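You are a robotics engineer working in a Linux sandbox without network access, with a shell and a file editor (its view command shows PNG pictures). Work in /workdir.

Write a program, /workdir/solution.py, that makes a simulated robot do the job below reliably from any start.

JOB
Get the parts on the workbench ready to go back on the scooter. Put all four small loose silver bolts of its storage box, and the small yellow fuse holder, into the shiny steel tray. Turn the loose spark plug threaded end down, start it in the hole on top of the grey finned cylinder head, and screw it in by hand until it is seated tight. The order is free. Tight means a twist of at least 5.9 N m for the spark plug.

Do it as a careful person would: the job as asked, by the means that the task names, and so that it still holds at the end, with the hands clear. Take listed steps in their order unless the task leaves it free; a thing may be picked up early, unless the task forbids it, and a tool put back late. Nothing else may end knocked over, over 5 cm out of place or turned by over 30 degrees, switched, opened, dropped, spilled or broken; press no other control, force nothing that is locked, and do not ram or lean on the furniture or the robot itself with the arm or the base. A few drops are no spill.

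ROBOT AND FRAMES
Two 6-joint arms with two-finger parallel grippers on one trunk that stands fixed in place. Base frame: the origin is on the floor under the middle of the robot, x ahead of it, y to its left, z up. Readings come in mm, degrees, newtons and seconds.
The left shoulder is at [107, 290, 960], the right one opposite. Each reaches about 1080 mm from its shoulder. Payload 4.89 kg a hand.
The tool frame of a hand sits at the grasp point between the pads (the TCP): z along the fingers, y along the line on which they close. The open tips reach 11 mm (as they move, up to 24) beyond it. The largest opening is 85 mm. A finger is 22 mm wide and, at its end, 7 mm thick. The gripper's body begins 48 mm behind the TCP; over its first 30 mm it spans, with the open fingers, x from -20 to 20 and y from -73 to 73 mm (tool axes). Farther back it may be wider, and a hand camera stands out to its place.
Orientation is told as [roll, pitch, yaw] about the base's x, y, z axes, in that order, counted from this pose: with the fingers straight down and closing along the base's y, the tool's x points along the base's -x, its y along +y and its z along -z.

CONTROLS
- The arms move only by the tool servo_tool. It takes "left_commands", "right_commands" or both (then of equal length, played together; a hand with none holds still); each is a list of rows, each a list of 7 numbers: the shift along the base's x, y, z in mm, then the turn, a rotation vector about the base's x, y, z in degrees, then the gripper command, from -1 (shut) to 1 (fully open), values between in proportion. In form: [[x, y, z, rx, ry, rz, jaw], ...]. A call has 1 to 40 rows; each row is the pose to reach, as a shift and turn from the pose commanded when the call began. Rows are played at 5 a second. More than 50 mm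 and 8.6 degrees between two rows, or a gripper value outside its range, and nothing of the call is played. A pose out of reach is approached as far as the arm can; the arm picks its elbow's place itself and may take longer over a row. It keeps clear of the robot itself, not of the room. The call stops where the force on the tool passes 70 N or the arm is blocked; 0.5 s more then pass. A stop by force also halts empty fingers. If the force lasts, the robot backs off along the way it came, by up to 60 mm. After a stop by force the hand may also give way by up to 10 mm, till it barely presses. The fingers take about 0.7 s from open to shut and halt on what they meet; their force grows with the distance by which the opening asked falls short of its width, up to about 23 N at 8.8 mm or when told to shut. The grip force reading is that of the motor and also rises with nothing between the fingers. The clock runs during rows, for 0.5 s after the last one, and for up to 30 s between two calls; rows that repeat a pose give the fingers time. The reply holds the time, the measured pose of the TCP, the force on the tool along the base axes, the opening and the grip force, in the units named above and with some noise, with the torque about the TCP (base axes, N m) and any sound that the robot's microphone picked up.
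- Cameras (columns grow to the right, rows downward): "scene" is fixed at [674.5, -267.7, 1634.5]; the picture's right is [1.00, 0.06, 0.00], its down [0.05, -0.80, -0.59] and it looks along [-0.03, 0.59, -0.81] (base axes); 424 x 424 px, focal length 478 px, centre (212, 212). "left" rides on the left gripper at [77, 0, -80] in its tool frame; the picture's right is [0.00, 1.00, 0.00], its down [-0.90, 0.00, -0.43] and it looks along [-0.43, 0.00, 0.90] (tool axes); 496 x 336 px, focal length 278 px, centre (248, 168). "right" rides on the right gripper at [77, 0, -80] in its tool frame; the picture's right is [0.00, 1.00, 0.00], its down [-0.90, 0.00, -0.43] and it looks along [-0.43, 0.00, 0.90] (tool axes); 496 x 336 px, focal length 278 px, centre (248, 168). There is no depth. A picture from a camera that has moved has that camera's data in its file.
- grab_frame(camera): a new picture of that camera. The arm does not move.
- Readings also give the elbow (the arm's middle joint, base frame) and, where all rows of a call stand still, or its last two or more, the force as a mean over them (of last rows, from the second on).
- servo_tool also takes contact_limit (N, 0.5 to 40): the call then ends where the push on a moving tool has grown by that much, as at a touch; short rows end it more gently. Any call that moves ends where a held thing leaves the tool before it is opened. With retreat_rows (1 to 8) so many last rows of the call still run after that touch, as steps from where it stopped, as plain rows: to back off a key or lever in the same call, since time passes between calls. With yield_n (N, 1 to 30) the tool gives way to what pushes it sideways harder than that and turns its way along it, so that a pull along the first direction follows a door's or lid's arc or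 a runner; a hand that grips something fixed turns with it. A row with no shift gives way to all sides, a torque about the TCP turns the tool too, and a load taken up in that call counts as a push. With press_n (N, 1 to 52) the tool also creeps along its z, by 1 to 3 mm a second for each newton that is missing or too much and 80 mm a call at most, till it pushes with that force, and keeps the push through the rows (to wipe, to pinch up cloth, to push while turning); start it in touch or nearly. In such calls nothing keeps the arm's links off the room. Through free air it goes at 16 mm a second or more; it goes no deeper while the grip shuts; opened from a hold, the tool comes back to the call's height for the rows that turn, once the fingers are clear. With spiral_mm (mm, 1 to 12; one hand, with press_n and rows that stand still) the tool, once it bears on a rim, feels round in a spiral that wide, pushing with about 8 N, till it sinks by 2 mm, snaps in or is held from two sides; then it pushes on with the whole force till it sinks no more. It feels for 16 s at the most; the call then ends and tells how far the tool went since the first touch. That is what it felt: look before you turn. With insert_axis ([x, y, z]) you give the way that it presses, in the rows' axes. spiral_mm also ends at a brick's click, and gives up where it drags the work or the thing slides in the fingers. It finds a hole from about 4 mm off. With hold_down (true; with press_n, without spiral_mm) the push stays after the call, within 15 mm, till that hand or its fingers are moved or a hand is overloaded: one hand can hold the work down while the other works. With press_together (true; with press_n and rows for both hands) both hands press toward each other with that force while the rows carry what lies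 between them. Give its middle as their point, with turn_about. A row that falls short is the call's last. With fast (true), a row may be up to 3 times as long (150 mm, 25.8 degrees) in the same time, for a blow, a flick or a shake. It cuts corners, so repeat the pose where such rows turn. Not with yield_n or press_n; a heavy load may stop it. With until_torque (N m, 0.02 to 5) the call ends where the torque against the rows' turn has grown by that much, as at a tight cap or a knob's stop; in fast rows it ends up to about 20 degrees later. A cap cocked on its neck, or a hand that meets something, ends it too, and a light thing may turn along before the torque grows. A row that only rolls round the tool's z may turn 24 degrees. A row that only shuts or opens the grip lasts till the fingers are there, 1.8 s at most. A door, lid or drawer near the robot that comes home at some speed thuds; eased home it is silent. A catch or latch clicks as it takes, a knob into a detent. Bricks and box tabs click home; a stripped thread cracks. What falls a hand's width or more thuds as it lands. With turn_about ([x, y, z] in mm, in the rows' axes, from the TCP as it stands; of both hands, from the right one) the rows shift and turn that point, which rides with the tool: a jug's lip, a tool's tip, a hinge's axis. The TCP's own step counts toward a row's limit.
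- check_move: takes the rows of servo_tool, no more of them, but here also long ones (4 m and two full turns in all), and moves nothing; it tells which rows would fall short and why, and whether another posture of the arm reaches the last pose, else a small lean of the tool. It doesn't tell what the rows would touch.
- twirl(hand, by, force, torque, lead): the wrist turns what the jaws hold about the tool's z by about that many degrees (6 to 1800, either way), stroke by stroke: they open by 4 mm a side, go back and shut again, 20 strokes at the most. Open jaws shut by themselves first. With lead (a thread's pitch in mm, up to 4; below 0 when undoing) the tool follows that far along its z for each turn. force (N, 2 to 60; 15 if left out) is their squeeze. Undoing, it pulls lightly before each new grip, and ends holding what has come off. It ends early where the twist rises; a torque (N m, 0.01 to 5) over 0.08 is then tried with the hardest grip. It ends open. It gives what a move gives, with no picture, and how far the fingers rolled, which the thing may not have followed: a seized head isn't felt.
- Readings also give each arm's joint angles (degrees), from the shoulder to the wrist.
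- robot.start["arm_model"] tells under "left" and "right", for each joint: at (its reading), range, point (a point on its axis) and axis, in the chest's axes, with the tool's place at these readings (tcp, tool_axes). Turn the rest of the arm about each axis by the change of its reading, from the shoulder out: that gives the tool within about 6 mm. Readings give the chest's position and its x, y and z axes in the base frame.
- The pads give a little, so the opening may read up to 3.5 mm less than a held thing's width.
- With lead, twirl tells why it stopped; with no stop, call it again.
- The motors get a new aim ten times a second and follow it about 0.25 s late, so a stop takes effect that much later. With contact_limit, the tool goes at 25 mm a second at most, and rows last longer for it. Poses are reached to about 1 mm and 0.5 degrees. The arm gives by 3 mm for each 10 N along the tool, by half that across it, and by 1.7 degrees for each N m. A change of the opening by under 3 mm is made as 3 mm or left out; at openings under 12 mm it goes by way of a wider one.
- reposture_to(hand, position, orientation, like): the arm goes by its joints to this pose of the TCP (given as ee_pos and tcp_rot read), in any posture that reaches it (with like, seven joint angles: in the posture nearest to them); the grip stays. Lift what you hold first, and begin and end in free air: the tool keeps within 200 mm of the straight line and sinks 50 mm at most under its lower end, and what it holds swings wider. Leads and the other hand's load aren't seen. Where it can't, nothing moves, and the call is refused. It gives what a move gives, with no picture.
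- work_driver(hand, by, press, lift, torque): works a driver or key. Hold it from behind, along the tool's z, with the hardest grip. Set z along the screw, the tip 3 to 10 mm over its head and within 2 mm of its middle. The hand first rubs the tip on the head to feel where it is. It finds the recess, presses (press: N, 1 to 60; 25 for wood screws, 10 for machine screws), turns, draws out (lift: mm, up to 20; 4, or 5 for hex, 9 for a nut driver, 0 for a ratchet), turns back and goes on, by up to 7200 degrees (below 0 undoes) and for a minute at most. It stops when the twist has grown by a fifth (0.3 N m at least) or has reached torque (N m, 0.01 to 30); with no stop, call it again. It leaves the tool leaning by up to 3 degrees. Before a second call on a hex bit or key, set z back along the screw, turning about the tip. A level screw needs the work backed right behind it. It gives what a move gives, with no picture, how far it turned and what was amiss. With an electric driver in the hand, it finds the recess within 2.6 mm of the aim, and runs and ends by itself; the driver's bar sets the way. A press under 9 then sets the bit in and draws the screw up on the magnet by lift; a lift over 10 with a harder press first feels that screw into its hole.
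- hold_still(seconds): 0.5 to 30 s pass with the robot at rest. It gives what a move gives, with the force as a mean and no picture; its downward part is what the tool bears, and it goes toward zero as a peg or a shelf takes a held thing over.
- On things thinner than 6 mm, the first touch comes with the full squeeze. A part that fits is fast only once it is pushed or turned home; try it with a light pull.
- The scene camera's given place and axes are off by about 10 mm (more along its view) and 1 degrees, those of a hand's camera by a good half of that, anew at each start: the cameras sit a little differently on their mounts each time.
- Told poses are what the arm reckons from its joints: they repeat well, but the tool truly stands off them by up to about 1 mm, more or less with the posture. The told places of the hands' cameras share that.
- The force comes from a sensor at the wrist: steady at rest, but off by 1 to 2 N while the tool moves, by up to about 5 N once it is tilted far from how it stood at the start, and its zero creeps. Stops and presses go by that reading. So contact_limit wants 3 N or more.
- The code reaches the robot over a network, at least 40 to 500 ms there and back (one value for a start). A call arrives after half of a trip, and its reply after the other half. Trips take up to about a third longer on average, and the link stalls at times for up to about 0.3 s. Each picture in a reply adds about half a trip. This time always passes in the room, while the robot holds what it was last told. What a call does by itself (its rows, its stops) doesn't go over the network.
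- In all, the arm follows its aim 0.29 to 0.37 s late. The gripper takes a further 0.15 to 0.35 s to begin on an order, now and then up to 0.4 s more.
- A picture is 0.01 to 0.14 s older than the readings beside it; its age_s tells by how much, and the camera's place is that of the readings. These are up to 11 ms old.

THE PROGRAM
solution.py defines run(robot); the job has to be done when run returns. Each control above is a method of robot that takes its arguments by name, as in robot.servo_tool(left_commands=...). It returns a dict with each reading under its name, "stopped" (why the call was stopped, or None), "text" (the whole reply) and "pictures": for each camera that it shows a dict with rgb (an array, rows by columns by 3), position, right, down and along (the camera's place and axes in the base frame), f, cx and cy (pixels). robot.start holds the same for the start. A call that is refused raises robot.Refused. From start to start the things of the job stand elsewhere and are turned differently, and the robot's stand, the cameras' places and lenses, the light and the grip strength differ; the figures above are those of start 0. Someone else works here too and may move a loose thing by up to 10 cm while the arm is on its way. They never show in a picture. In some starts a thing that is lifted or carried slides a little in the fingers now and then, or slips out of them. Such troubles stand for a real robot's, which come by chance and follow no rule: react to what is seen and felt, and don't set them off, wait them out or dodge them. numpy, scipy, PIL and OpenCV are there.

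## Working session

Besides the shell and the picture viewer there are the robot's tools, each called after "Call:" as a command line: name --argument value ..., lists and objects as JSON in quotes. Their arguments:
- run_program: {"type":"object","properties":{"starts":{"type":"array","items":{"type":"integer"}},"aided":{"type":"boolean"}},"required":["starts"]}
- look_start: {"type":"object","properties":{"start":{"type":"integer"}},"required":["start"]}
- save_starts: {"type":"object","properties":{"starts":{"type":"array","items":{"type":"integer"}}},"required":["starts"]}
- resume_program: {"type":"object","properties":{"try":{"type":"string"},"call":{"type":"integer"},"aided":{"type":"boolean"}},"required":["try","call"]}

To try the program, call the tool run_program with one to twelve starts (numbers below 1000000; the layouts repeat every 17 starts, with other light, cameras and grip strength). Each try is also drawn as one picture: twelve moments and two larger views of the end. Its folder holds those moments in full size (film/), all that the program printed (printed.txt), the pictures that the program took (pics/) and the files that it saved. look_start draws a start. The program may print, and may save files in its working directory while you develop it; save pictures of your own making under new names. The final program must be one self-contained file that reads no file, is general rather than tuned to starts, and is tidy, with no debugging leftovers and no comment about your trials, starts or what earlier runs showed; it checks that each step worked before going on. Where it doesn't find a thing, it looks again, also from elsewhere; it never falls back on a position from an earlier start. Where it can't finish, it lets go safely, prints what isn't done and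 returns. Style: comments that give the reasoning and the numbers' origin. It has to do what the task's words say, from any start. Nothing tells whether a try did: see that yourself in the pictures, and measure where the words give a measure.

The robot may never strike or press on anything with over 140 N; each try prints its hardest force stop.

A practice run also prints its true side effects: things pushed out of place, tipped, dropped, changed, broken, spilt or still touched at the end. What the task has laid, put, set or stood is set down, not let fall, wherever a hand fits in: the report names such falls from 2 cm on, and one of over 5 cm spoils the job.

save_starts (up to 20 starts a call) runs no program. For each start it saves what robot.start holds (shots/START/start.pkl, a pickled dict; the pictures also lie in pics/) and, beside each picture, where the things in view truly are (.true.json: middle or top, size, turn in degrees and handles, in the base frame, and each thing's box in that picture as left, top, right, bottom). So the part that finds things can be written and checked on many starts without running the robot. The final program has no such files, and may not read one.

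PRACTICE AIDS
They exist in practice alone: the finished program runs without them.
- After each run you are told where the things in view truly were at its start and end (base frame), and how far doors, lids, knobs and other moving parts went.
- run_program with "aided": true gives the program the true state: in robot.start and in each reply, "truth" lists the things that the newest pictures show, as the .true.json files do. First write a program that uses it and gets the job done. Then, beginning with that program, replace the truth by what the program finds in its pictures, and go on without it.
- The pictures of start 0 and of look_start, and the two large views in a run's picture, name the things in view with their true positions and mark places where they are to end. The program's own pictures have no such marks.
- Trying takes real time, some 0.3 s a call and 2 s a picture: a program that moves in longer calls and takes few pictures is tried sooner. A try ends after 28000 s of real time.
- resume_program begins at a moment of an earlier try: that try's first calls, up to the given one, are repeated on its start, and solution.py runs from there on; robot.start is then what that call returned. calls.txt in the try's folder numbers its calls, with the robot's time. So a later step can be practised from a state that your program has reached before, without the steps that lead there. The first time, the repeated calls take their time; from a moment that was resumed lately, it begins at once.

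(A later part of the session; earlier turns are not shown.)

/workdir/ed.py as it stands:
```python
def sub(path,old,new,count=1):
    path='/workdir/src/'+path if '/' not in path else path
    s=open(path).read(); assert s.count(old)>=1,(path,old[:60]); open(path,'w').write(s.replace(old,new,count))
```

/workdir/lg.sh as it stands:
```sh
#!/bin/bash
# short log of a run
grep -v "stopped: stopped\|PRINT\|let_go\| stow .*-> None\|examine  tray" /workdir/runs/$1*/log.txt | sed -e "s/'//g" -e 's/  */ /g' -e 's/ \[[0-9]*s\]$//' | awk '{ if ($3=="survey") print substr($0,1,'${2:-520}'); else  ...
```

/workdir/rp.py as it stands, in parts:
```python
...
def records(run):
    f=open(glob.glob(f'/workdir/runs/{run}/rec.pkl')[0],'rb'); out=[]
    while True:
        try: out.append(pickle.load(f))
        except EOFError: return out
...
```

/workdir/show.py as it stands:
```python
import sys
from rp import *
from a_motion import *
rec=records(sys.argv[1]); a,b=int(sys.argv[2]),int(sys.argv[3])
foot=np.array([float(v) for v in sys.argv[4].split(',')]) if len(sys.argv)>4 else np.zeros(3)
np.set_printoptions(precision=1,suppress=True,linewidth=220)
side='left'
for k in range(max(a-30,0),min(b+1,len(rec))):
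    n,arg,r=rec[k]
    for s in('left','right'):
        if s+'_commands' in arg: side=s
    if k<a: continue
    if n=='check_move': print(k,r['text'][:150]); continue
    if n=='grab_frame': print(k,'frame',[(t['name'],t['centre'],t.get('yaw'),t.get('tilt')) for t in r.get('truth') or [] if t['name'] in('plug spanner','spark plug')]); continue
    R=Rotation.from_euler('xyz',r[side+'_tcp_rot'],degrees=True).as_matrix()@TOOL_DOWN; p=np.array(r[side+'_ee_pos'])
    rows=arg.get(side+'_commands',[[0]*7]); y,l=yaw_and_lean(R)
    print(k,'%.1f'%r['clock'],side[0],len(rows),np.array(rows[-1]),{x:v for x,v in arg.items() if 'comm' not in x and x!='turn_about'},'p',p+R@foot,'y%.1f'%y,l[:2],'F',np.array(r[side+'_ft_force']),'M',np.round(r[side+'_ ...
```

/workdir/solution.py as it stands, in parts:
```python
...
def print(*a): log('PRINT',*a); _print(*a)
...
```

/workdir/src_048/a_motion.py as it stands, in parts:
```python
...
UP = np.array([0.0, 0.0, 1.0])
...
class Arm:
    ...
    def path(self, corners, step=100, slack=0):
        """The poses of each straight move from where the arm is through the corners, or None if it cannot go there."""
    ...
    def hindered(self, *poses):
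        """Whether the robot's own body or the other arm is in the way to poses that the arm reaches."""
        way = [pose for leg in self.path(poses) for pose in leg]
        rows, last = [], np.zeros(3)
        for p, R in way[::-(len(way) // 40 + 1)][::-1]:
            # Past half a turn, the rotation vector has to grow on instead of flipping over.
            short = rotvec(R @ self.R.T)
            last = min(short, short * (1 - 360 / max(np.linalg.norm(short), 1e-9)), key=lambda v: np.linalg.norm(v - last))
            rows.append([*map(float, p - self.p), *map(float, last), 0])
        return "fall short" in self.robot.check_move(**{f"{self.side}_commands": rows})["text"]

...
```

```bash
cd /workdir; ./lg.sh 049_start83 700 | grep -v "set_down\|plug_top\|corners\|lever\|spanner Hold" | head -40;  ./lg.sh 049_start87 700 | grep "survey\|bolt"; ./lg.sh 049_start94 400 | grep -v "set_down\|plug_top\|corners\|bolt F" | head -40
```

```text
 93.4 #71 survey 800.1133938092432 [(head, F(1.07 [700. 220. 898.1] 0)), (tray, F(1.04 [500.5 130. 825.1] 90)), (spanner, F(1.18 [789.5 506. 811.1] 90)), (fuse, F(0.98 [341. 255.5 810.1] 44)), (plug, F(1.12 [466.5 279.5 809.1] 1)), (bolt, F(0.92 [421.5 121.7 809.1] None)), (bolt, F(0.90 [369.5 121.7 809.1] 89)), (bolt, F(0.90 [399.7 41.9 809.1] 88))]
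 148.9 #87 sight_hole (,,) [700. 220. 898.1] -> ([699.5 220.1 898.7],0.2)
 155.8 #91 examine plug F(1.12 [466.5 279.5 809.1] 1) -> F(1.21 [467.5 280. 809.1] 1)
 177.9 #101 pick Opt(9.1 right 30 [442.4 279.6 825.3] yaw -179 lean [45. 0.8]) (8,13) -> None
 188.8 #107 stand_up Hold([70.5 0.1 71. ] [26.7 0. 55.5]) ([690.9 201.8 981.3],) -> None
 300.8 #173 start_thread [699.5 220.1 898.1] Hold([70.5 0.1 71. ] [26.7 0. 55.5]) -> True
 604.2 #317 run_down [699.5 220.1 898.1] -> ([699.7 219.9 898.1],110.5)
 612.3 #325 examine spanner F(1.18 [789.5 506. 811.1] 90) -> F(1.07 [789.5 507. 811.1] 90)
 636.5 #338 pick Opt(0.0 left 24 [783.5 480.9 831.7] yaw -87 lean [14.1 28.3]) (9,15) -> None
 653.3 #344 stand_up Hold([91.7 -0.1 39.8] [83.9 0. 60.4]) ([ 681.8 207. 1069.1],) -> None
 669.6 #353 fit_socket Hold([91.7 -0.1 39.8] [83.9 0. 60.4]) [699.7 219.9 898.1] 110.5 -> 20.8
 763.4 #405 examine fuse F(0.98 [341. 255.5 810.1] 44) -> F(1.03 [340.5 255.5 810.1] 43)
 772.8 #411 pick Opt(0.4 left 38 [336.1 251.4 826.2] yaw 43 lean [0. 0.]) (4,25) -> None
 814.5 #437 examine bolt F(0.92 [421.5 121.7 809.1] None) -> F(1.00 [423.8 119.7 809.1] None)
 824.3 #444 pick Opt(0.2 left 36 [423.8 119.7 826.2] yaw 5 lean [0. 0.]) (4,25) -> None
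 850.7 #463 examine bolt F(0.90 [369.5 121.7 809.1] 89) -> F(1.00 [369.3 121.7 809.1] 90)
 859.6 #469 pick Opt(0.2 left 36 [369.3 121.7 826.2] yaw -90 lean [0. 0.]) (4,25) -> None
 889.5 #490 examine bolt F(0.90 [399.7 41.9 809.1] 88) -> F(1.00 [399.4 42.2 809.1] 89)
 898.3 #496 pick Opt(0.2 left 36 [399.4 42.2 826.2] yaw -91 lean [0. 0.]) (4,25) -> None
1016.2 #581 survey 800.1133938092432 [(head, F(1.07 [700. 220. 898.1] 0)), (seated plug, F(1.00 [699.7 219.9 898.1] 0)), (tray, F(1.01 [500. 130. 825.1] 89)), (spanner, F(1.18 [776. 506. 811.1] 89)), (bolt, F(0.70 [605.4 250.3 809.1] None))]
1055.1 #587 examine bolt F(0.70 [605.4 250.3 809.1] None) -> F(1.00 [606.3 247.3 809.1] None)
1068.1 #596 pick Opt(5.0 left 36 [594.8 250.9 828.5] yaw -18 lean [28.6 -9. ]) (4,25) !! Trouble the fingers closed to 0 mm at [595. 251. 828.]
1068.1 #596 stow bolt F(0.70 [605.4 250.3 809.1] None) ((0,-18),(-21,0),(21,-8)) 89.6 !! Trouble the fingers closed to 0 mm at [595. 251. 828.]
1096.7 #616 examine bolt F(0.63 [606.3 247.3 809.1] None) -> F(1.00 [535.9 292.8 809.1] 164)
1108.7 #624 pick Opt(0.0 left 36 [535.9 292.8 826.2] yaw -16 lean [0. 0.]) (4,25) -> None
1127.1 #639 tidy_up -> ()
1135.6 #640 END
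 92.6 #71 survey 800.4198152977999 [(head, F(1.08 [750. -29.5 898.4] 0)), (tray, F(1.09 [ 549.5 -120. 825.4] 90)), (spanner, F(1.22 [841.5 257. 811.4] 90)), (fuse, F(0.75 [349. 95.5 810.4] 166)), (plug, F(1.10 [518. 30. 809.4] 2)), (bolt, F(0.90 [ 419.6 -127.4 809.4] 90)), (bolt, F(0.88 [ 449.6 -207.8 809.4] 89)), (bolt, F(0.86 [532.4 61.8 809.4] None)), (bolt, F(0.79 [522.2 239.7 809.4] None)), (bolt, F(0.83 [380.8 83.4 809.4] 159))]
 714.2 #392 examine bolt F(0.90 [ 419.6 -127.4 809.4] 90) -> F(1.00 [ 418.6 -127.4 809.4] 87)
 751.8 #421 examine bolt F(0.88 [ 449.6 -207.8 809.4] 89) -> F(1.00 [ 449.1 -207.6 809.4] 88)
 788.4 #449 examine bolt F(0.86 [532.4 61.8 809.4] None) -> F(1.00 [533.2 65.2 809.4] 51)
 842.5 #492 examine bolt F(0.83 [380.8 83.4 809.4] 159) !! Trouble the bolt is not to be seen near [381. 83. 809.]
 842.5 #492 stow bolt F(0.83 [380.8 83.4 809.4] 159) ((0,-18),(-21,0),(21,-8)) 90.4 !! Trouble the bolt is not to be seen near [381. 83. 809.]
 931.2 #561 survey 800.4198152977999 [(head, F(1.08 [750. -29.5 898.4] 0)), (seated plug, F(1.00 [749.8 -30.1 898.4] 0)), (tray, F(1.07 [ 549.5 -119. 825.4] 90)), (spanner, F(1.23 [827.5 258. 811.4] 89)), (bolt, F(0.79 [524.5 241.1 809.4] None))]
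 978.7 #570 examine bolt F(0.79 [524.5 241.1 809.4] None) -> F(1.00 [527.4 238. 809.4] None)
 94.3 #71 survey 799.8236951537497 [(head, F(1.09 [649. 170. 897.8] 0)), (tray, F(1.02 [449.5 80.5 824.8] 90)), (spanner, F(1.21 [739.5 456.5 810.8] 90)), (fuse, F(0.98 [335.5 405. 809.8] 280)), (plug, F(1.15 [416. 230. 808.8] 1)), (bolt, F(0.90 [319.4 72.3 808.8] 88)), (bolt, F(0.82 [307.7 248.6 808.8] None)), (bolt, F(0.81 [314. 287.4 808.8] None)), (bolt, F(0.90 [349.2 -6.5 808.8] 92))]
 149.4 #89 sight_hole (,,) [649. 170. 897.8] -> ([649.5 169.7 897.6],0.3)
 157.4 #94 examine plug F(1.15 [416. 230. 808.8] 1) -> F(1.17 [417. 229.5 808.8] 1)
 178.5 #105 pick Opt(0.1 left 36 [425. 229.6 825.9] yaw 1 lean [0. 0.]) (9,21) -> None
 180.5 #107 lay_plug_out F(1.17 [417. 229.5 808.8] 1) [649.5 169.7 897.8] !! Lost it slipped out of the left hand at [425. 224. 866.]
 273.3 #178 survey 799.8236951537497 [(head, F(1.09 [649. 170. 897.8] 0)), (tray, F(1.01 [450. 78.5 824.8] 90)), (spanner, F(1.21 [739. 457.5 810.8] 90)), (fuse, F(0.99 [335. 405. 809.8] 280)), (plug, F(1.13 [409.5 186. 808.8] 15)), (bolt, F(0.90 [349.9 -7. 808.8] 91)), (bolt, F(0.90 [318.7 71.9 808.8] 89)), (bolt, F(0.82 [304.5 249.3 808.8] None)), (bolt, F(0.81 [310.6 288.2 808.8] None))]
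 328.3 #194 sight_hole (,,) [649. 170. 897.8] -> ([649.7 169.7 897.8],0.2)
 335.5 #198 examine plug F(1.13 [409.5 186. 808.8] 15) -> F(1.26 [411. 186.5 808.8] 15)
 349.5 #205 pick Opt(7.9 left 28 [430.4 191.7 828.2] yaw 15 lean [-29. -7.8]) (9,21) -> None
 360.3 #213 lay_plug_out F(1.26 [411. 186.5 808.8] 15) [649.7 169.7 897.8] -> F(1.00 [420. 240. 808.8] 13)
 365.4 #218 examine plug F(1.00 [420. 240. 808.8] 13) -> F(1.25 [421. 240. 808.8] 14)
 382.4 #225 pick Opt(6.4 left 30 [396.6 233.9 825. ] yaw -166 lean [43.7 10.9]) (8,13) -> None
 397.6 #231 stand_up Hold([70.5 -0.1 71. ] [29. -0. 53.9]) ([632.3 170.6 981.5],) -> None
 414.8 #241 start_thread [649.7 169.7 897.8] Hold([70.5 -0.1 71. ] [29. -0. 53.9]) -> True
 712.2 #386 run_down [649.7 169.7 897.8] -> ([650.1 170.1 897.8],103.2)
 720.5 #394 examine spanner F(1.21 [739. 457.5 810.8] 90) -> F(1.12 [739. 456.5 810.8] 90)
 742.8 #405 pick Opt(0.0 left 24 [732.7 430.5 831.4] yaw -88 lean [14.5 28.1]) (9,15) -> None
 746.9 #408 stand_up Hold([91.6 0.4 40.1] [83. 0. 60.]) ([ 630.8 160.1 1067.9],) !! Lost it slipped out of the left hand at [733. 450. 891.]
 746.9 #408 fit_socket Hold([91.6 0.4 40.1] [83. 0. 60.]) [650.1 170.1 897.8] 103.2 !! Lost it slipped out of the left hand at [733. 450. 891.]
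 842.2 #479 survey 799.8236951537497 [(head, F(1.09 [649. 170. 897.8] 0)), (seated plug, F(1.00 [650.1 170.1 897.8] 0)), (tray, F(0.95 [450. 79.5 824.8] 90)), (spanner, F(1.19 [739. 461.5 810.8] 91)), (fuse, F(0.99 [335.5 404.5 809.8] 281)), (bolt, F(0.88 [319.5 72.7 808.8] 90)), (bolt, F(0.90 [349. -7.7 808.8] 89)), (bolt, F(0.82 [308.3 250.1 808.8] None)), (bolt, F(0.81 [310.1 283.5 808.8] None)
 880.7 #485 examine spanner F(1.19 [739. 461.5 810.8] 91) -> F(1.12 [739. 461.5 810.8] 91)
 903.4 #496 pick Opt(0.0 left 24 [733.4 435.3 831.4] yaw -86 lean [13.7 28.5]) (9,15) -> None
 920.2 #502 stand_up Hold([91.6 0.6 40.2] [83.3 0. 60. ]) ([ 630.9 160.5 1068.2],) -> None
 935.9 #511 fit_socket Hold([91.6 0.6 40.2] [83.3 0. 60. ]) [650.1 170.1 897.8] 103.2 -> 13.1
 968.0 #530 lever [650.1 170.1 897.8] 13.1 -> (7.5,-2.3)
 986.0 #537 pull_spanner Hold([91.6 0.6 40.2] [85.3 0. 55.4]) [650.1 170.1 897.8] -2.3 -> None
1009.3 #548 lay_spanner Hold([91.6 0.6 40.2] [85.3 0. 55.4]) F(1.21 [739. 457.5 810.8] 90) -> None
1025.0 #558 examine fuse F(0.99 [335.5 404.5 809.8] 281) -> F(1.00 [335.5 406.5 809.8] 280)
1035.5 #564 pick Opt(0.4 left 38 [334.5 412.4 825.9] yaw -80 lean [0. 0.]) (4,25) -> None
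1079.6 #595 pick Opt(0.2 left 36 [349.5 -8.3 825.9] yaw -92 lean [0. 0.]) (4,25) -> None
1119.9 #622 pick Opt(0.2 left 36 [319.6 72.1 825.9] yaw -91 lean [0. 0.]) (4,25) -> None
1162.3 #649 pick Opt(0.1 left 36 [310. 245.9 825.9] yaw -65 lean [0. 0.]) (4,25) -> None
1204.0 #677 pick Opt(0.0 left 36 [316. 284.3 825.9] yaw -28 lean [0. 0.]) (4,25) -> None
1224.7 #693 tidy_up -> ()
1232.6 #694 END
```

```bash
cd /workdir && python show.py 049_start83 96 102 | cut -c1-220; python show.py 049_start83 106 175 26.7,0,55.5 | cut -c1-220; ./lg.sh 049_start87 200 | grep fuse
```

```text
96 170.9 r 1 [ -0.8  -0.3 -20.3   0.1   0.1  -0.1  -0.3] {} p [441.9 279.5 853.6] y-178.9 [45.2  0.9] F [ 1.1  1.2 -0.7] M [-0.12, 0.02, -0.07] w 30.4 
97 171.9 r 1 [ 0.5  0.1 -0.3 -0.   0.2 -0.1 -0.3] {} p [442.4 280.3 853.8] y-179.0 [44.8  1.1] F [ 1.1  0.7 -0.8] M [-0.1, 0.0, -0.03] w 30.4 
98 172.9 r 1 [-0.  -0.7 -0.5 -0.3 -0.2 -0.1 -0.3] {} p [442.7 278.8 852.7] y-178.6 [44.9  0.6] F [ 1.2  1.3 -0.9] M [-0.15, 0.0, -0.11] w 30.4 
99 173.9 r 1 [-0.3  0.8  0.6  0.4 -0.1 -0.2 -0.3] {} p [442.4 280.2 853.6] y-179.6 [44.9  0.8] F [ 1.2  1.1 -0.7] M [-0.12, 0.01, -0.08] w 30.4 
100 176.3 r 8 [ -0.   -0.6 -28.3  -0.4  -0.1   0.4  -0.3] {'contact_limit': 4} p [442.3 280.  828.2] y-179.0 [45.2  0.9] F [ 1.3  0.6 -0.6] M [-0.06, 0.04, -0.02] w 30.4 
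101 177.9 r 1 [ 0.  0.  0.  0.  0.  0. -1.] {} p [442.3 280.  828.3] y-179.0 [45.2  0.9] F [ 1.3  0.8 -0.5] M [-0.06, 0.05, -0.03] w 10.4 
102 every row is in reach
106 187.8 r 6 [248.5 -77.3  -0.8   0.1  -0.1  -0.4  -1. ] {} p [699.6 220.6 932.1] y64.9 [19.2 40.7] F [ 0.5  0.4 -0.6] M [-0.05, 0.01, 0.05] w 10.4 
107 188.8 r 1 [ 0.  -0.4 -8.9 -0.2  0.1  0.1 -1. ] {} p [699.7 220.7 923.4] y64.8 [19.3 40.7] F [ 0.   0.  -0.2] M [-0.01, -0.02, 0.03] w 10.4 
108 189.8 r 1 [ 0.  -0.5 -0.2 -0.2  0.1  0.2 -1. ] {} p [699.6 219.1 922.5] y64.8 [18.9 40.3] F [ 0.1  0.3 -0.3] M [-0.04, -0.03, 0.02] w 10.4 
109 190.8 r 1 [-0.2  0.7  0.5  0.3 -0.2  0.1 -1. ] {} p [699.  220.4 923.6] y64.8 [19.2 40.6] F [ 0.4  0.1 -0.5] M [0.01, -0.02, 0.04] w 10.4 
110 191.8 r 1 [ 0.6 -0.3 -0.5 -0.1  0.1  0.2 -1. ] {} p [700.2 220.1 922.9] y65.4 [18.8 40.8] F [-0.1  0.2 -0.5] M [0.0, -0.05, 0.0] w 10.4 
111 193.0 r 1 [0 0 0 0 0 0 0] {'seconds': 0.5} p [700.1 220.1 923. ] y65.4 [18.8 40.8] F [ 0.1  0.5 -0.6] M [-0.03, -0.03, 0.01] w 10.4 
112 197.6 r 21 [ -0.7   0.1 -30.9  -0.1   0.1  -0.4  -1. ] {'contact_limit': 4} p [700.4 219.7 896.6] y64.8 [19.3 40.7] F [0.4 0.  0.7] M [-0.01, -0.05, 0.03] w 10.4 STOP
113 198.8 r 1 [0 0 0 0 0 0 0] {'seconds': 0.5} p [700.4 219.7 896.6] y64.8 [19.3 40.7] F [ 2.5 -1.1  0.3] M [-0.01, -0.04, 0.03] w 10.4 
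114 200.2 r 3 [ 0.   0.  -2.5  0.   0.   0.  -1. ] {} p [700.5 219.7 896.6] y64.7 [19.4 40.7] F [ 2.4 -1.   3.6] M [-0.02, -0.06, 0.01] w 10.4 
115 203.0 r 10 [  0.   0.   0.   0.   0. -40.  -1.] {} p [699.8 219.2 895.9] y25.0 [40.7 18.8] F [ 3.2 -1.2  0.5] M [0.04, -0.07, -0.01] w 9.9 
116 204.4 r 3 [ 0.  0.  3.  0.  0.  0. -1.] {} p [699.6 219.  895.9] y25.1 [40.4 18.6] F [ 3.4 -1.2 -2.7] M [0.03, -0.06, -0.01] w 9.9 
117 205.8 r 3 [ 0.  0.  3.  0.  0.  0. -1.] {} p [698.9 219.8 900.8] y25.1 [40.5 18.7] F [ 1.   0.5 -1.1] M [-0.02, -0.01, 0.02] w 9.9 
118 208.4 r 9 [11.1 -8.   3.7  0.3 -0.  39.9 -1. ] {} p [700.1 221.9 904.5] y64.7 [19.1 40.7] F [ 0.   0.2 -0.4] M [-0.01, -0.01, 0.02] w 9.9 
119 209.6 r 1 [0 0 0 0 0 0 0] {'seconds': 0.5} p [700.5 222.3 904.3] y64.7 [19.  40.9] F [-0.1  0.2 -0.2] M [-0.04, -0.03, 0.01] w 9.9 
120 212.1 r 9 [ -0.2  -0.1 -12.1  -0.4  -0.1   0.1  -1. ] {'contact_limit': 4} p [700.8 221.6 897.5] y64.9 [19.3 40.4] F [0.2 0.2 0.3] M [0.01, -0.04, 0.03] w 9.9 STOP
121 213.3 r 1 [0 0 0 0 0 0 0] {'seconds': 0.5} p [700.7 221.5 897.5] y64.9 [19.2 40.4] F [0.  0.1 0.1] M [0.02, -0.03, 0.04] w 9.9 
122 214.7 r 3 [ 0.   0.  -2.5  0.   0.   0.  -1. ] {} p [700.8 221.6 897.4] y64.9 [19.3 40.5] F [-0.3  0.   3.3] M [0.05, -0.04, 0.02] w 9.9 
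123 217.5 r 10 [  0.   0.   0.   0.   0. -40.  -1.] {} p [700.4 221.7 897.1] y24.9 [40.8 18.4] F [1.3 0.1 2.7] M [0.0, -0.11, 0.01] w 9.9 
124 218.8 r 3 [ 0.  0.  3.  0.  0.  0. -1.] {} p [700.2 221.7 897.9] y24.9 [40.5 18.4] F [ 1.   0.5 -0.8] M [-0.03, 0.01, 0.02] w 9.9 
125 220.3 r 3 [ 0.  0.  3.  0.  0.  0. -1.] {} p [700.2 221.6 901.3] y24.9 [40.5 18.4] F [ 0.4  0.5 -0.9] M [-0.04, -0.03, -0.03] w 9.9 
126 222.8 r 9 [  8.1 -13.6   4.1   0.4   0.   40.1  -1. ] {} p [698.5 218.3 904.5] y64.9 [18.8 40.9] F [-0.1  0.2 -0.4] M [-0.02, -0.03, 0.02] w 9.9 
127 223.8 r 1 [-0.   0.3  1.1 -0.3 -0.2 -0.1 -1. ] {} p [699.  218.2 905.5] y65.1 [19.1 40.6] F [ 0.   0.7 -0.8] M [-0.04, -0.04, -0.01] w 9.9 
128 225.0 r 1 [0 0 0 0 0 0 0] {'seconds': 0.5} p [699.  218.2 905.4] y65.0 [19.2 40.6] F [ 0.   0.6 -0.4] M [-0.05, -0.03, -0.01] w 9.9 
129 227.4 r 9 [ -0.1   0.1 -13.3  -0.    0.2   0.   -1. ] {'contact_limit': 4} p [699.8 218.1 896.7] y65.0 [19.2 40.7] F [0.4 0.  0.4] M [0.03, -0.07, 0.0] w 9.9 STOP
130 228.6 r 1 [0 0 0 0 0 0 0] {'seconds': 0.5} p [699.7 217.8 896.7] y64.9 [19.1 40.2] F [ 2.5 -0.8  0.3] M [-0.03, -0.1, -0.04] w 9.9 
131 229.9 r 3 [ 0.   0.  -2.5  0.   0.   0.  -1. ] {} p [699.7 218.  896.8] y64.9 [19.2 40.4] F [ 2.5 -1.   3.1] M [-0.01, -0.08, -0.04] w 9.9 
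132 232.8 r 10 [  0.   0.   0.   0.   0. -40.  -1.] {} p [698.6 218.3 896.1] y25.0 [40.5 18.7] F [1.5 0.1 3.1] M [0.01, -0.09, 0.03] w 10.4 
133 234.2 r 3 [ 0.  0.  3.  0.  0.  0. -1.] {} p [698.4 218.3 896.2] y25.0 [40.3 18.6] F [ 0.6  0.5 -3. ] M [-0.04, -0.02, -0.02] w 10.4 
134 235.6 r 3 [ 0.  0.  3.  0.  0.  0. -1.] {} p [698.7 218.4 900.4] y25.0 [40.5 18.7] F [ 0.6  0.6 -0.9] M [-0.07, -0.03, -0.01] w 10.4 
135 238.2 r 9 [ 9.2 -6.6  4.2  0.2 -0.1 39.9 -1. ] {} p [698.2 222.1 904.7] y64.7 [19.3 40.5] F [-0.2  0.3 -0.5] M [-0.01, -0.05, -0.01] w 10.4 
136 239.2 r 1 [ 0.3 -0.3 -0.  -0.   0.1  0.2 -1. ] {} p [698.6 221.8 904.6] y64.8 [19.2 40.6] F [ 0.   0.1 -0.7] M [0.02, -0.05, 0.01] w 10.4 
137 240.4 r 1 [0 0 0 0 0 0 0] {'seconds': 0.5} p [698.6 221.8 904.6] y64.8 [19.2 40.6] F [ 0.1  0.4 -0.7] M [-0.01, -0.04, 0.01] w 10.4 
138 242.9 r 9 [ -0.1  -0.  -12.5  -0.    0.1   0.1  -1. ] {'contact_limit': 4} p [698.4 221.8 897.4] y65.1 [18.6 40.8] F [0.1 0.4 0.8] M [-0.01, -0.03, 0.05] w 10.4 STOP
139 244.1 r 1 [0 0 0 0 0 0 0] {'seconds': 0.5} p [698.4 221.8 897.4] y65.1 [18.6 40.8] F [0.1 0.2 0.2] M [-0.03, -0.03, 0.05] w 10.4 
140 245.5 r 3 [ 0.   0.  -2.5  0.   0.   0.  -1. ] {} p [698.4 221.9 897.4] y65.1 [18.7 40.9] F [-0.2  0.1  3.4] M [0.01, -0.04, 0.04] w 10.4 
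141 248.3 r 10 [  0.   0.   0.   0.   0. -40.  -1.] {} p [698.2 222.  896.9] y25.2 [40.6 19. ] F [ 1.2 -0.5  2.3] M [-0.04, -0.1, 0.0] w 10.4 
142 249.7 r 3 [ 0.  0.  3.  0.  0.  0. -1.] {} p [698.  222.2 897.9] y25.2 [40.4 19. ] F [ 1.2  0.5 -1. ] M [-0.05, 0.03, 0.03] w 10.4 
143 251.1 r 3 [ 0.  0.  3.  0.  0.  0. -1.] {} p [698.  222.3 901.1] y25.2 [40.4 19. ] F [ 0.6  0.7 -1.3] M [-0.03, -0.05, -0.02] w 10.4 
144 253.7 r 9 [ 12.2 -13.7   4.2   0.1  -0.2  39.7  -1. ] {} p [700.5 217.4 905.2] y64.6 [19.1 40.5] F [ 0.   0.  -0.6] M [0.01, -0.06, 0.03] w 10.4 
145 254.7 r 1 [ 0.1  1.   0.2 -0.1 -0.2  0.2 -1. ] {} p [701.  217.9 905.1] y65.0 [18.8 40.6] F [ 0.2  0.3 -0.6] M [-0.01, -0.04, 0.03] w 10.4 
146 255.7 r 1 [-0.5  0.4  0.3  0.  -0.1 -0.2 -1. ] {} p [700.9 219.7 906.1] y65.1 [18.7 40.6] F [ 0.3  0.3 -0.5] M [-0.03, -0.03, 0.03] w 10.4 
147 256.9 r 1 [0 0 0 0 0 0 0] {'seconds': 0.5} p [700.8 219.8 905.9] y65.1 [18.7 40.7] F [ 0.3  0.3 -0.6] M [-0.03, -0.03, 0.03] w 10.4 
148 259.2 r 10 [ -0.4  -1.3 -13.8  -0.1  -0.2  -0.3  -1. ] {'contact_limit': 4} p [700.2 218.2 896.1] y64.8 [19.6 40.6] F [-0.2  0.2  0. ] M [0.03, -0.08, 0.02] w 10.4 STOP
149 260.4 r 1 [0 0 0 0 0 0 0] {'seconds': 0.5} p [700.1 218.2 896.1] y64.8 [19.6 40.6] F [-0.1  0.3 -0.1] M [0.01, -0.06, 0.02] w 10.4 
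150 261.8 r 3 [ 0.   0.  -2.5  0.   0.   0.  -1. ] {} p [700.2 218.4 896.2] y64.8 [19.7 40.8] F [-0.2  0.2  3. ] M [0.05, -0.08, 0.03] w 10.4 
151 264.6 r 10 [  0.   0.   0.   0.   0. -40.  -1.] {} p [700.1 219.1 895.5] y24.9 [41.3 18.9] F [1.3 2.5 2.8] M [0.04, -0.1, 0.13] w 10.4 
152 266.0 r 3 [ 0.  0.  3.  0.  0.  0. -1.] {} p [700.  219.1 895.6] y24.8 [41.  18.7] F [ 0.5  0.4 -3.3] M [-0.02, 0.0, 0.06] w 10.4 
153 267.4 r 3 [ 0.  0.  3.  0.  0.  0. -1.] {} p [700.2 219.  899.7] y24.8 [41.  18.7] F [ 0.8  0.7 -1.3] M [-0.05, -0.05, 0.0] w 10.4 
154 270.0 r 9 [ 7.4 -8.9  4.5 -0.1  0.3 40.2 -1. ] {} p [698.  219.2 904.1] y64.9 [18.9 40.4] F [ 0.1  0.2 -0.2] M [-0.04, -0.03, 0.03] w 10.4 
155 271.0 r 1 [-0.6  0.6 -0.1  0.2 -0.1 -0.  -1. ] {} p [696.8 219.9 904.3] y64.9 [18.9 40.5] F [ 0.1  0.2 -0.4] M [-0.01, -0.03, 0.04] w 10.4 
156 272.0 r 1 [ 0.5 -0.  -0.2  0.  -0.1 -0.1 -1. ] {} p [697.3 220.1 904.4] y65.2 [19.3 40.6] F [ 0.3  0.1 -0.5] M [0.02, -0.02, 0.06] w 10.4 
157 273.2 r 1 [0 0 0 0 0 0 0] {'seconds': 0.5} p [697.5 220.  904.3] y65.2 [19.4 40.6] F [-0.1  0.2 -0.6] M [0.01, -0.06, 0.02] w 10.4 
158 275.6 r 9 [  0.5  -0.1 -12.1   0.    0.5  -0.1  -1. ] {'contact_limit': 4} p [698.  219.8 896.8] y64.7 [19.3 40.8] F [0.  0.6 0.6] M [0.01, -0.05, 0.03] w 10.4 STOP
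159 276.8 r 1 [0 0 0 0 0 0 0] {'seconds': 0.5} p [697.8 219.6 896.9] y64.6 [19.1 40.4] F [0.2 0.1 0.2] M [0.05, -0.05, 0.05] w 10.4 
160 278.2 r 3 [ 0.   0.  -2.5  0.   0.   0.  -1. ] {} p [697.8 219.6 896.8] y64.7 [19.1 40.6] F [-0.3 -0.2  5.3] M [0.09, -0.07, 0.03] w 10.4 
161 280.9 r 10 [  0.   0.   0.   0.   0. -40.  -1.] {} p [697.7 220.1 896.6] y24.6 [40.9 18.7] F [1.3 0.6 2.5] M [0.0, -0.08, 0.02] w 10.4 
162 282.3 r 3 [ 0.  0.  3.  0.  0.  0. -1.] {} p [697.5 220.  896.6] y24.6 [40.7 18.6] F [ 0.9  0.5 -0.4] M [-0.02, -0.04, 0.02] w 10.4 
163 283.7 r 3 [ 0.  0.  3.  0.  0.  0. -1.] {} p [697.3 220.  900.1] y24.6 [40.6 18.6] F [ 1.   0.3 -1.1] M [-0.02, -0.01, 0.05] w 10.4 
164 286.3 r 9 [13.9 -9.7  4.8  0.  -0.1 40.3 -1. ] {} p [701.5 220.4 904.2] y65.0 [18.7 40.8] F [ 0.3  0.7 -0.6] M [-0.06, -0.01, 0.02] w 10.4 
165 287.3 r 1 [-0.2  0.   0.7 -0.2 -0.2 -0.2 -1. ] {} p [702.1 220.1 905.5] y64.6 [19.4 40.4] F [ 0.1  0.3 -0.7] M [0.01, -0.04, 0.02] w 10.4 
166 289.2 r 1 [-0.2 -0.1 -0.6  0.1  0.2  0.4 -1. ] {} p [701.  221.  905.3] y65.2 [19.  40.6] F [ 0.2  0.3 -0.2] M [-0.03, -0.03, 0.03] w 10.4 
167 290.4 r 1 [0 0 0 0 0 0 0] {'seconds': 0.5} p [701.  221.  905.2] y65.2 [19.  40.6] F [ 0.1  0.3 -0.3] M [-0.02, -0.03, 0.03] w 10.4 
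168 292.7 r 9 [  0.7  -0.9 -13.1   0.1   0.2  -0.2  -1. ] {'contact_limit': 4} p [700.1 220.  895.6] y65.0 [18.7 40.7] F [-0.4  0.2 -0.2] M [-0.03, -0.04, 0.03] w 10.4 STOP
169 293.9 r 1 [0 0 0 0 0 0 0] {'seconds': 0.5} p [700.2 220.  895.6] y64.9 [18.8 40.7] F [-0.1  0.4 -0.3] M [-0.05, -0.03, 0.02] w 10.4 
170 295.2 r 3 [ 0.   0.  -2.5  0.   0.   0.  -1. ] {} p [700.2 220.2 895.7] y65.1 [18.7 40.9] F [-2.1  1.4  3.2] M [-0.01, -0.04, 0.06] w 10.4 
171 298.1 r 10 [  0.   0.   0.   0.   0. -40.  -1.] {} p [701.6 220.3 895.1] y24.9 [40.9 19.2] F [2.7 1.3 2.9] M [-0.07, -0.08, -0.02] w 10.4 
172 299.5 r 3 [ 0.  0.  3.  0.  0.  0. -1.] {} p [701.4 220.2 895.1] y24.9 [40.7 19. ] F [ 3.3 -0.6 -1.5] M [-0.08, -0.04, -0.03] w 10.4 
173 300.8 r 3 [ 0.  0.  3.  0.  0.  0. -1.] {} p [701.  219.9 895.1] y24.8 [40.2 18.7] F [ 2.2 -1.4 -9.4] M [-0.17, 0.12, -0.04] w 10.4 
174 301.9 r 1 [ 0.  0. -3.  0.  0.  0. -1.] {} p [701.1 220.  895.2] y24.8 [40.3 18.8] F [ 2.2 -2.1 -5.2] M [-0.14, 0.09, -0.04] w 10.4 
175 304.9 r 1 [ 0.   0.   0.   0.   0.   0.  -0.2] {} p [702.2 219.3 895.3] y24.8 [40.3 18.8] F [ 0.9  1.  -0.7] M [-0.07, -0.02, -0.02] w 32.1 
 92.6 #71 survey 800.4198152977999 [(head, F(1.08 [750. -29.5 898.4] 0)), (tray, F(1.09 [ 549.5 -120. 825.4] 90)), (spanner, F(1.22 [841.5 257. 811.4] 90)), (fuse, F(0.75 [349. 95.5 810.4] 166)), (plu
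 663.6 #357 examine fuse F(0.75 [349. 95.5 810.4] 166) -> F(1.04 [347. 96. 810.4] 344)
```

```bash
cd /workdir && python - <<'E'
from rp import *
rec=records('049_start83')
for k in (100,101): print(rec[k][2]['text'][:1200]); print()
import glob,os
from a_motion import *
# shortfall of the feel call in all picks
for run in sorted(glob.glob('runs/04[7-9]*')):
    rec=records(os.path.basename(run)); out=[]
    for k in range(1,len(rec)-1):
        n,a,r=rec[k]
        if n=='servo_tool' and a.get('contact_limit')==4 and not r['stopped']:
            s='left' if 'left_commands' in a else 'right'
            j=k-1
            while s+'_ee_pos' not in rec[j][2]: j-=1
            d=np.array(r[s+'_ee_pos'])-rec[j][2][s+'_ee_pos']-np.array(a[s+'_commands'][-1][:3])
            if np.linalg.norm(d)>1.8: out.append((k,s[0],d.round(1).tolist(),r[s+'_ee_pos']))
    print(os.path.basename(run),out)
E
```

```text
clock: 176.3
left_ee_pos: [350.5, 479.5, 1150.0]
left_tcp_rot: [-0.1, -0.2, 0.1]
left_ft_force: [-0.4, -0.1, 0.0]
left_moment: [0.01, -0.07, -0.02]
left_grip_width: 85.3
left_grip_force: 0.1
left_joint angles: [-38.6, -31.5, 0.0, 111.3, 79.9, 89.8, -38.5]
left_elbow: [-109.1, 276.2, 1322.0]
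right_ee_pos: [442.3, 280.0, 828.2]
right_tcp_rot: [-0.2, 45.2, -179.1]
right_ft_force: [1.3, 0.6, -0.6]
right_moment: [-0.06, 0.04, -0.02]
right_grip_width: 30.4
right_grip_force: 0.0
right_joint angles: [62.5, 52.2, 0.0, 80.3, 158.2, 128.5, -127.5]
right_elbow: [209.0, -118.9, 1220.0]
right hand out of reach, approached as far as the arm can: row 8 (row 8: the arm would meet the other arm; short by 3.0 mm and 0.0 degrees)
right joints allow a turn about the tool's z of: [300.0, -40.0]
chest position: [0.1, -0.1, 960.0]
chest axes: [[1.0, 0.0, 0.0], [0.0, 1.0, 0.0], [0.0, 0.0, 1.0]]

clock: 177.9
left_ee_pos: [350.5, 479.5, 1150.0]
left_tcp_rot: [-0.1, -0.2, 0.1]
left_ft_force: [-0.2, -0.2, -0.5]
left_mean force: [-0.19, -0.16, -0.2]
left_moment: [0.03, -0.03, -0.02]
left_grip_width: 85.3
left_grip_force: 0.1
left_joint angles: [-38.6, -31.5, 0.0, 111.3, 79.9, 89.8, -38.5]
left_elbow: [-109.1, 276.2, 1322.0]
right_ee_pos: [442.3, 280.0, 828.3]
right_tcp_rot: [-0.2, 45.2, -179.1]
right_ft_force: [1.3, 0.8, -0.5]
right_mean force: [1.21, 0.71, -0.56]
right_moment: [-0.06, 0.05, -0.03]
right_grip_width: 10.4
right_grip_force: 20.7
right_joint angles: [62.5, 52.2, 0.0, 80.3, 158.2, 128.5, -127.5]
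right_elbow: [209.0, -118.9, 1220.0]
right joints allow a turn about the tool's z of: [300.0, -40.0]
chest position: [0.1, -0.1, 960.0]
chest axes: [[1.0, 0.0, 0.0], [0.0, 1.0, 0.0], [0.0, 0.0, 1.0]]

047_start54 []
047_start56 []
047_start63 []
047_start64 []
047_start65 []
047_start66 [(101, 'r', [0.1, -0.8, 4.2], [442.0, 279.3, 829.0])]
047_start67 []
047_start68 []
047_start69 []
047_start70 []
048_start71 []
048_start72 []
048_start73 []
048_start74 []
048_start75 []
048_start76 []
048_start77 []
048_start78 []
048_start79 []
048_start80 []
048_start81 []
048_start82 []
049_start83 [(100, 'r', [-0.1, 0.4, 2.9], [442.3, 280.0, 828.2])]
049_start84 []
049_start85 []
049_start86 []
049_start87 []
049_start88 []
049_start89 []
049_start90 []
049_start91 []
049_start92 []
049_start93 []
049_start94 []
```

```bash
cd /workdir && python - <<'E'
from rp import *
rec=records('049_start83')
for k in range(88,97):
    n,a,r=rec[k]
    if n=='check_move':
        s=list(a)[0]; print(k,s,len(a[s]),r['text'][:300]); 
        if k>90: print(np.round(a[s],0)[:,:6].tolist())
    else: print(k,n,r.get('left_ee_pos'),r.get('right_ee_pos'))
import glob,os,collections,re
c=collections.Counter()
for run in sorted(glob.glob('runs/04[7-9]*')):
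    for k,(n,a,r) in enumerate(records(os.path.basename(run))):
        for l in r.get('text','').split('\n'):
            if 'out of reach' in l or 'fall short' in l: print(os.path.basename(run),k,n,l[:40],'...',l[-110:])
E
```

```text
88 left_commands 19 every row is in reach
89 servo_tool [456.7, 279.2, 909.9] [350.3, -479.4, 1150.0]
90 hold_still [456.7, 279.2, 909.9] [350.3, -479.4, 1150.0]
91 grab_frame None None
92 servo_tool [350.3, 479.4, 1149.9] [350.3, -479.3, 1150.0]
93 right_commands 27 every row is in reach
[[3.0, 26.0, -11.0, -0.0, -2.0, 6.0], [10.0, 78.0, -34.0, -1.0, -5.0, 19.0], [16.0, 131.0, -56.0, -2.0, -8.0, 31.0], [22.0, 183.0, -78.0, -4.0, -11.0, 43.0], [29.0, 235.0, -101.0, -7.0, -13.0, 56.0], [35.0, 288.0, -123.0, -10.0, -15.0, 68.0], [41.0, 340.0, -145.0, -14.0, -17.0, 80.0], [48.0, 392.0, -168.0, -19.0, -18.0, 92.0], [54.0, 445.0, -190.0, -24.0, -19.0, 104.0], [61.0, 497.0, -213.0, -30.0, -19.0, 115.0], [67.0, 549.0, -235.0, -37.0, -18.0, 126.0], [73.0, 602.0, -257.0, -44.0, -16.0, 137.0], [80.0, 654.0, -280.0, -52.0, -12.0, 148.0], [86.0, 706.0, -302.0, -61.0, -8.0, 158.0], [92.0, 759.0, -324.0, -69.0, -1.0, 167.0], [92.0, 759.0, -204.0, -69.0, -1.0, 167.0], [116.0, 753.0, -201.0, -63.0, -12.0, 157.0], [139.0, 748.0, -198.0, -56.0, -21.0, 146.0], [163.0, 743.0, -195.0, -48.0, -29.0, 135.0], [186.0, 737.0, -192.0, -40.0, -35.0, 124.0], [209.0, 732.0, -190.0, -31.0, -39.0, 113.0], [233.0, 726.0, -187.0, -23.0, -43.0, 101.0], [256.0, 721.0, -184.0, -15.0, -45.0, 89.0], [279.0, 715.0, -181.0, -6.0, -46.0, 78.0], [303.0, 710.0, -178.0, 2.0, -46.0, 66.0], [326.0, 705.0, -175.0, 10.0, -45.0, 54.0], [350.0, 699.0, -172.0, 17.0, -42.0, 42.0]]
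94 servo_tool [350.4, 479.6, 1150.0] [432.5, 199.9, 901.5]
95 servo_tool [350.4, 479.6, 1150.0] [443.2, 279.9, 873.6]
96 servo_tool [350.6, 479.5, 1149.9] [441.9, 279.5, 853.6]
047_start66 101 servo_tool right hand out of reach, approached as f ... oached as far as the arm can: row 7 (row 7: the arm would meet the other arm; short by 4.0 mm and 0.0 degrees)
048_start74 101 check_move left hand would fall short: row 18, 19,  ... ould meet the robot's body; short by 6.0 mm and 0.0 degrees; another posture of the arm reaches the last pose)
048_start74 200 check_move right hand would fall short: row 15, 16  ...  would meet the other arm; short by 25.0 mm and 6.0 degrees; another posture of the arm reaches the last pose)
048_start77 93 check_move right hand would fall short: row 15, 16  ...  would meet the other arm; short by 26.0 mm and 6.0 degrees; another posture of the arm reaches the last pose)
048_start79 190 check_move left hand would fall short: row 19 (row  ... m would meet the other arm; short by 6.0 mm and 1.0 degrees; another posture of the arm reaches the last pose)
049_start83 100 servo_tool right hand out of reach, approached as f ... oached as far as the arm can: row 8 (row 8: the arm would meet the other arm; short by 3.0 mm and 0.0 degrees)
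049_start91 92 check_move right hand would fall short: row 15, 16  ...  would meet the other arm; short by 26.0 mm and 6.0 degrees; another posture of the arm reaches the last pose)
049_start94 96 check_move right hand would fall short: row 15, 16  ...  would meet the other arm; short by 24.0 mm and 6.0 degrees; another posture of the arm reaches the last pose)
```

```bash
cd /workdir && cat > /tmp/ed1.py <<'E'
import sys; sys.path.insert(0,'/workdir')
from ed import sub
sub('a_motion.py','''        way = [pose for leg in self.path(poses) for pose in leg]
        rows, last = [], np.zeros(3)''','''        legs, rows, last = self.path(poses), [], np.zeros(3)
        # The check lets a row pass that is short by 5 mm, which is too much for a grip: so it is asked for 10 mm lower.
        legs[0].append((poses[0][0] - 10 * UP, poses[0][1]))
        way = [pose for leg in legs for pose in leg]''')
E
python /tmp/ed1.py; python build.py dev; grep -n "def hindered" -A16 src/a_motion.py
```

```text
185:    def hindered(self, *poses):
186-        """Whether the robot's own body or the other arm is in the way to poses that the arm reaches."""
187-        legs, rows, last = self.path(poses), [], np.zeros(3)
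188-        # The check lets a row pass that is short by 5 mm, which is too much for a grip: so it is asked for 10 mm lower.
189-        legs[0].append((poses[0][0] - 10 * UP, poses[0][1]))
190-        way = [pose for leg in legs for pose in leg]
191-        for p, R in way[::-(len(way) // 40 + 1)][::-1]:
192-            # Past half a turn, the rotation vector has to grow on instead of flipping over.
193-            short = rotvec(R @ self.R.T)
194-            last = min(short, short * (1 - 360 / max(np.linalg.norm(short), 1e-9)), key=lambda v: np.linalg.norm(v - last))
195-            rows.append([*map(float, p - self.p), *map(float, last), 0])
196-        return "fall short" in self.robot.check_move(**{f"{self.side}_commands": rows})["text"]
197-
198-    def move(self, p, R, step=45.0, via=(), **options):
199-        """A move in straight lines; tells why it was stopped, if so."""
200-        legs = self.path([*via, (p, R)], step) or self.path([*via, (p, R)], step, slack=3)    # it may just touch a limit
201-        if legs is None:
```

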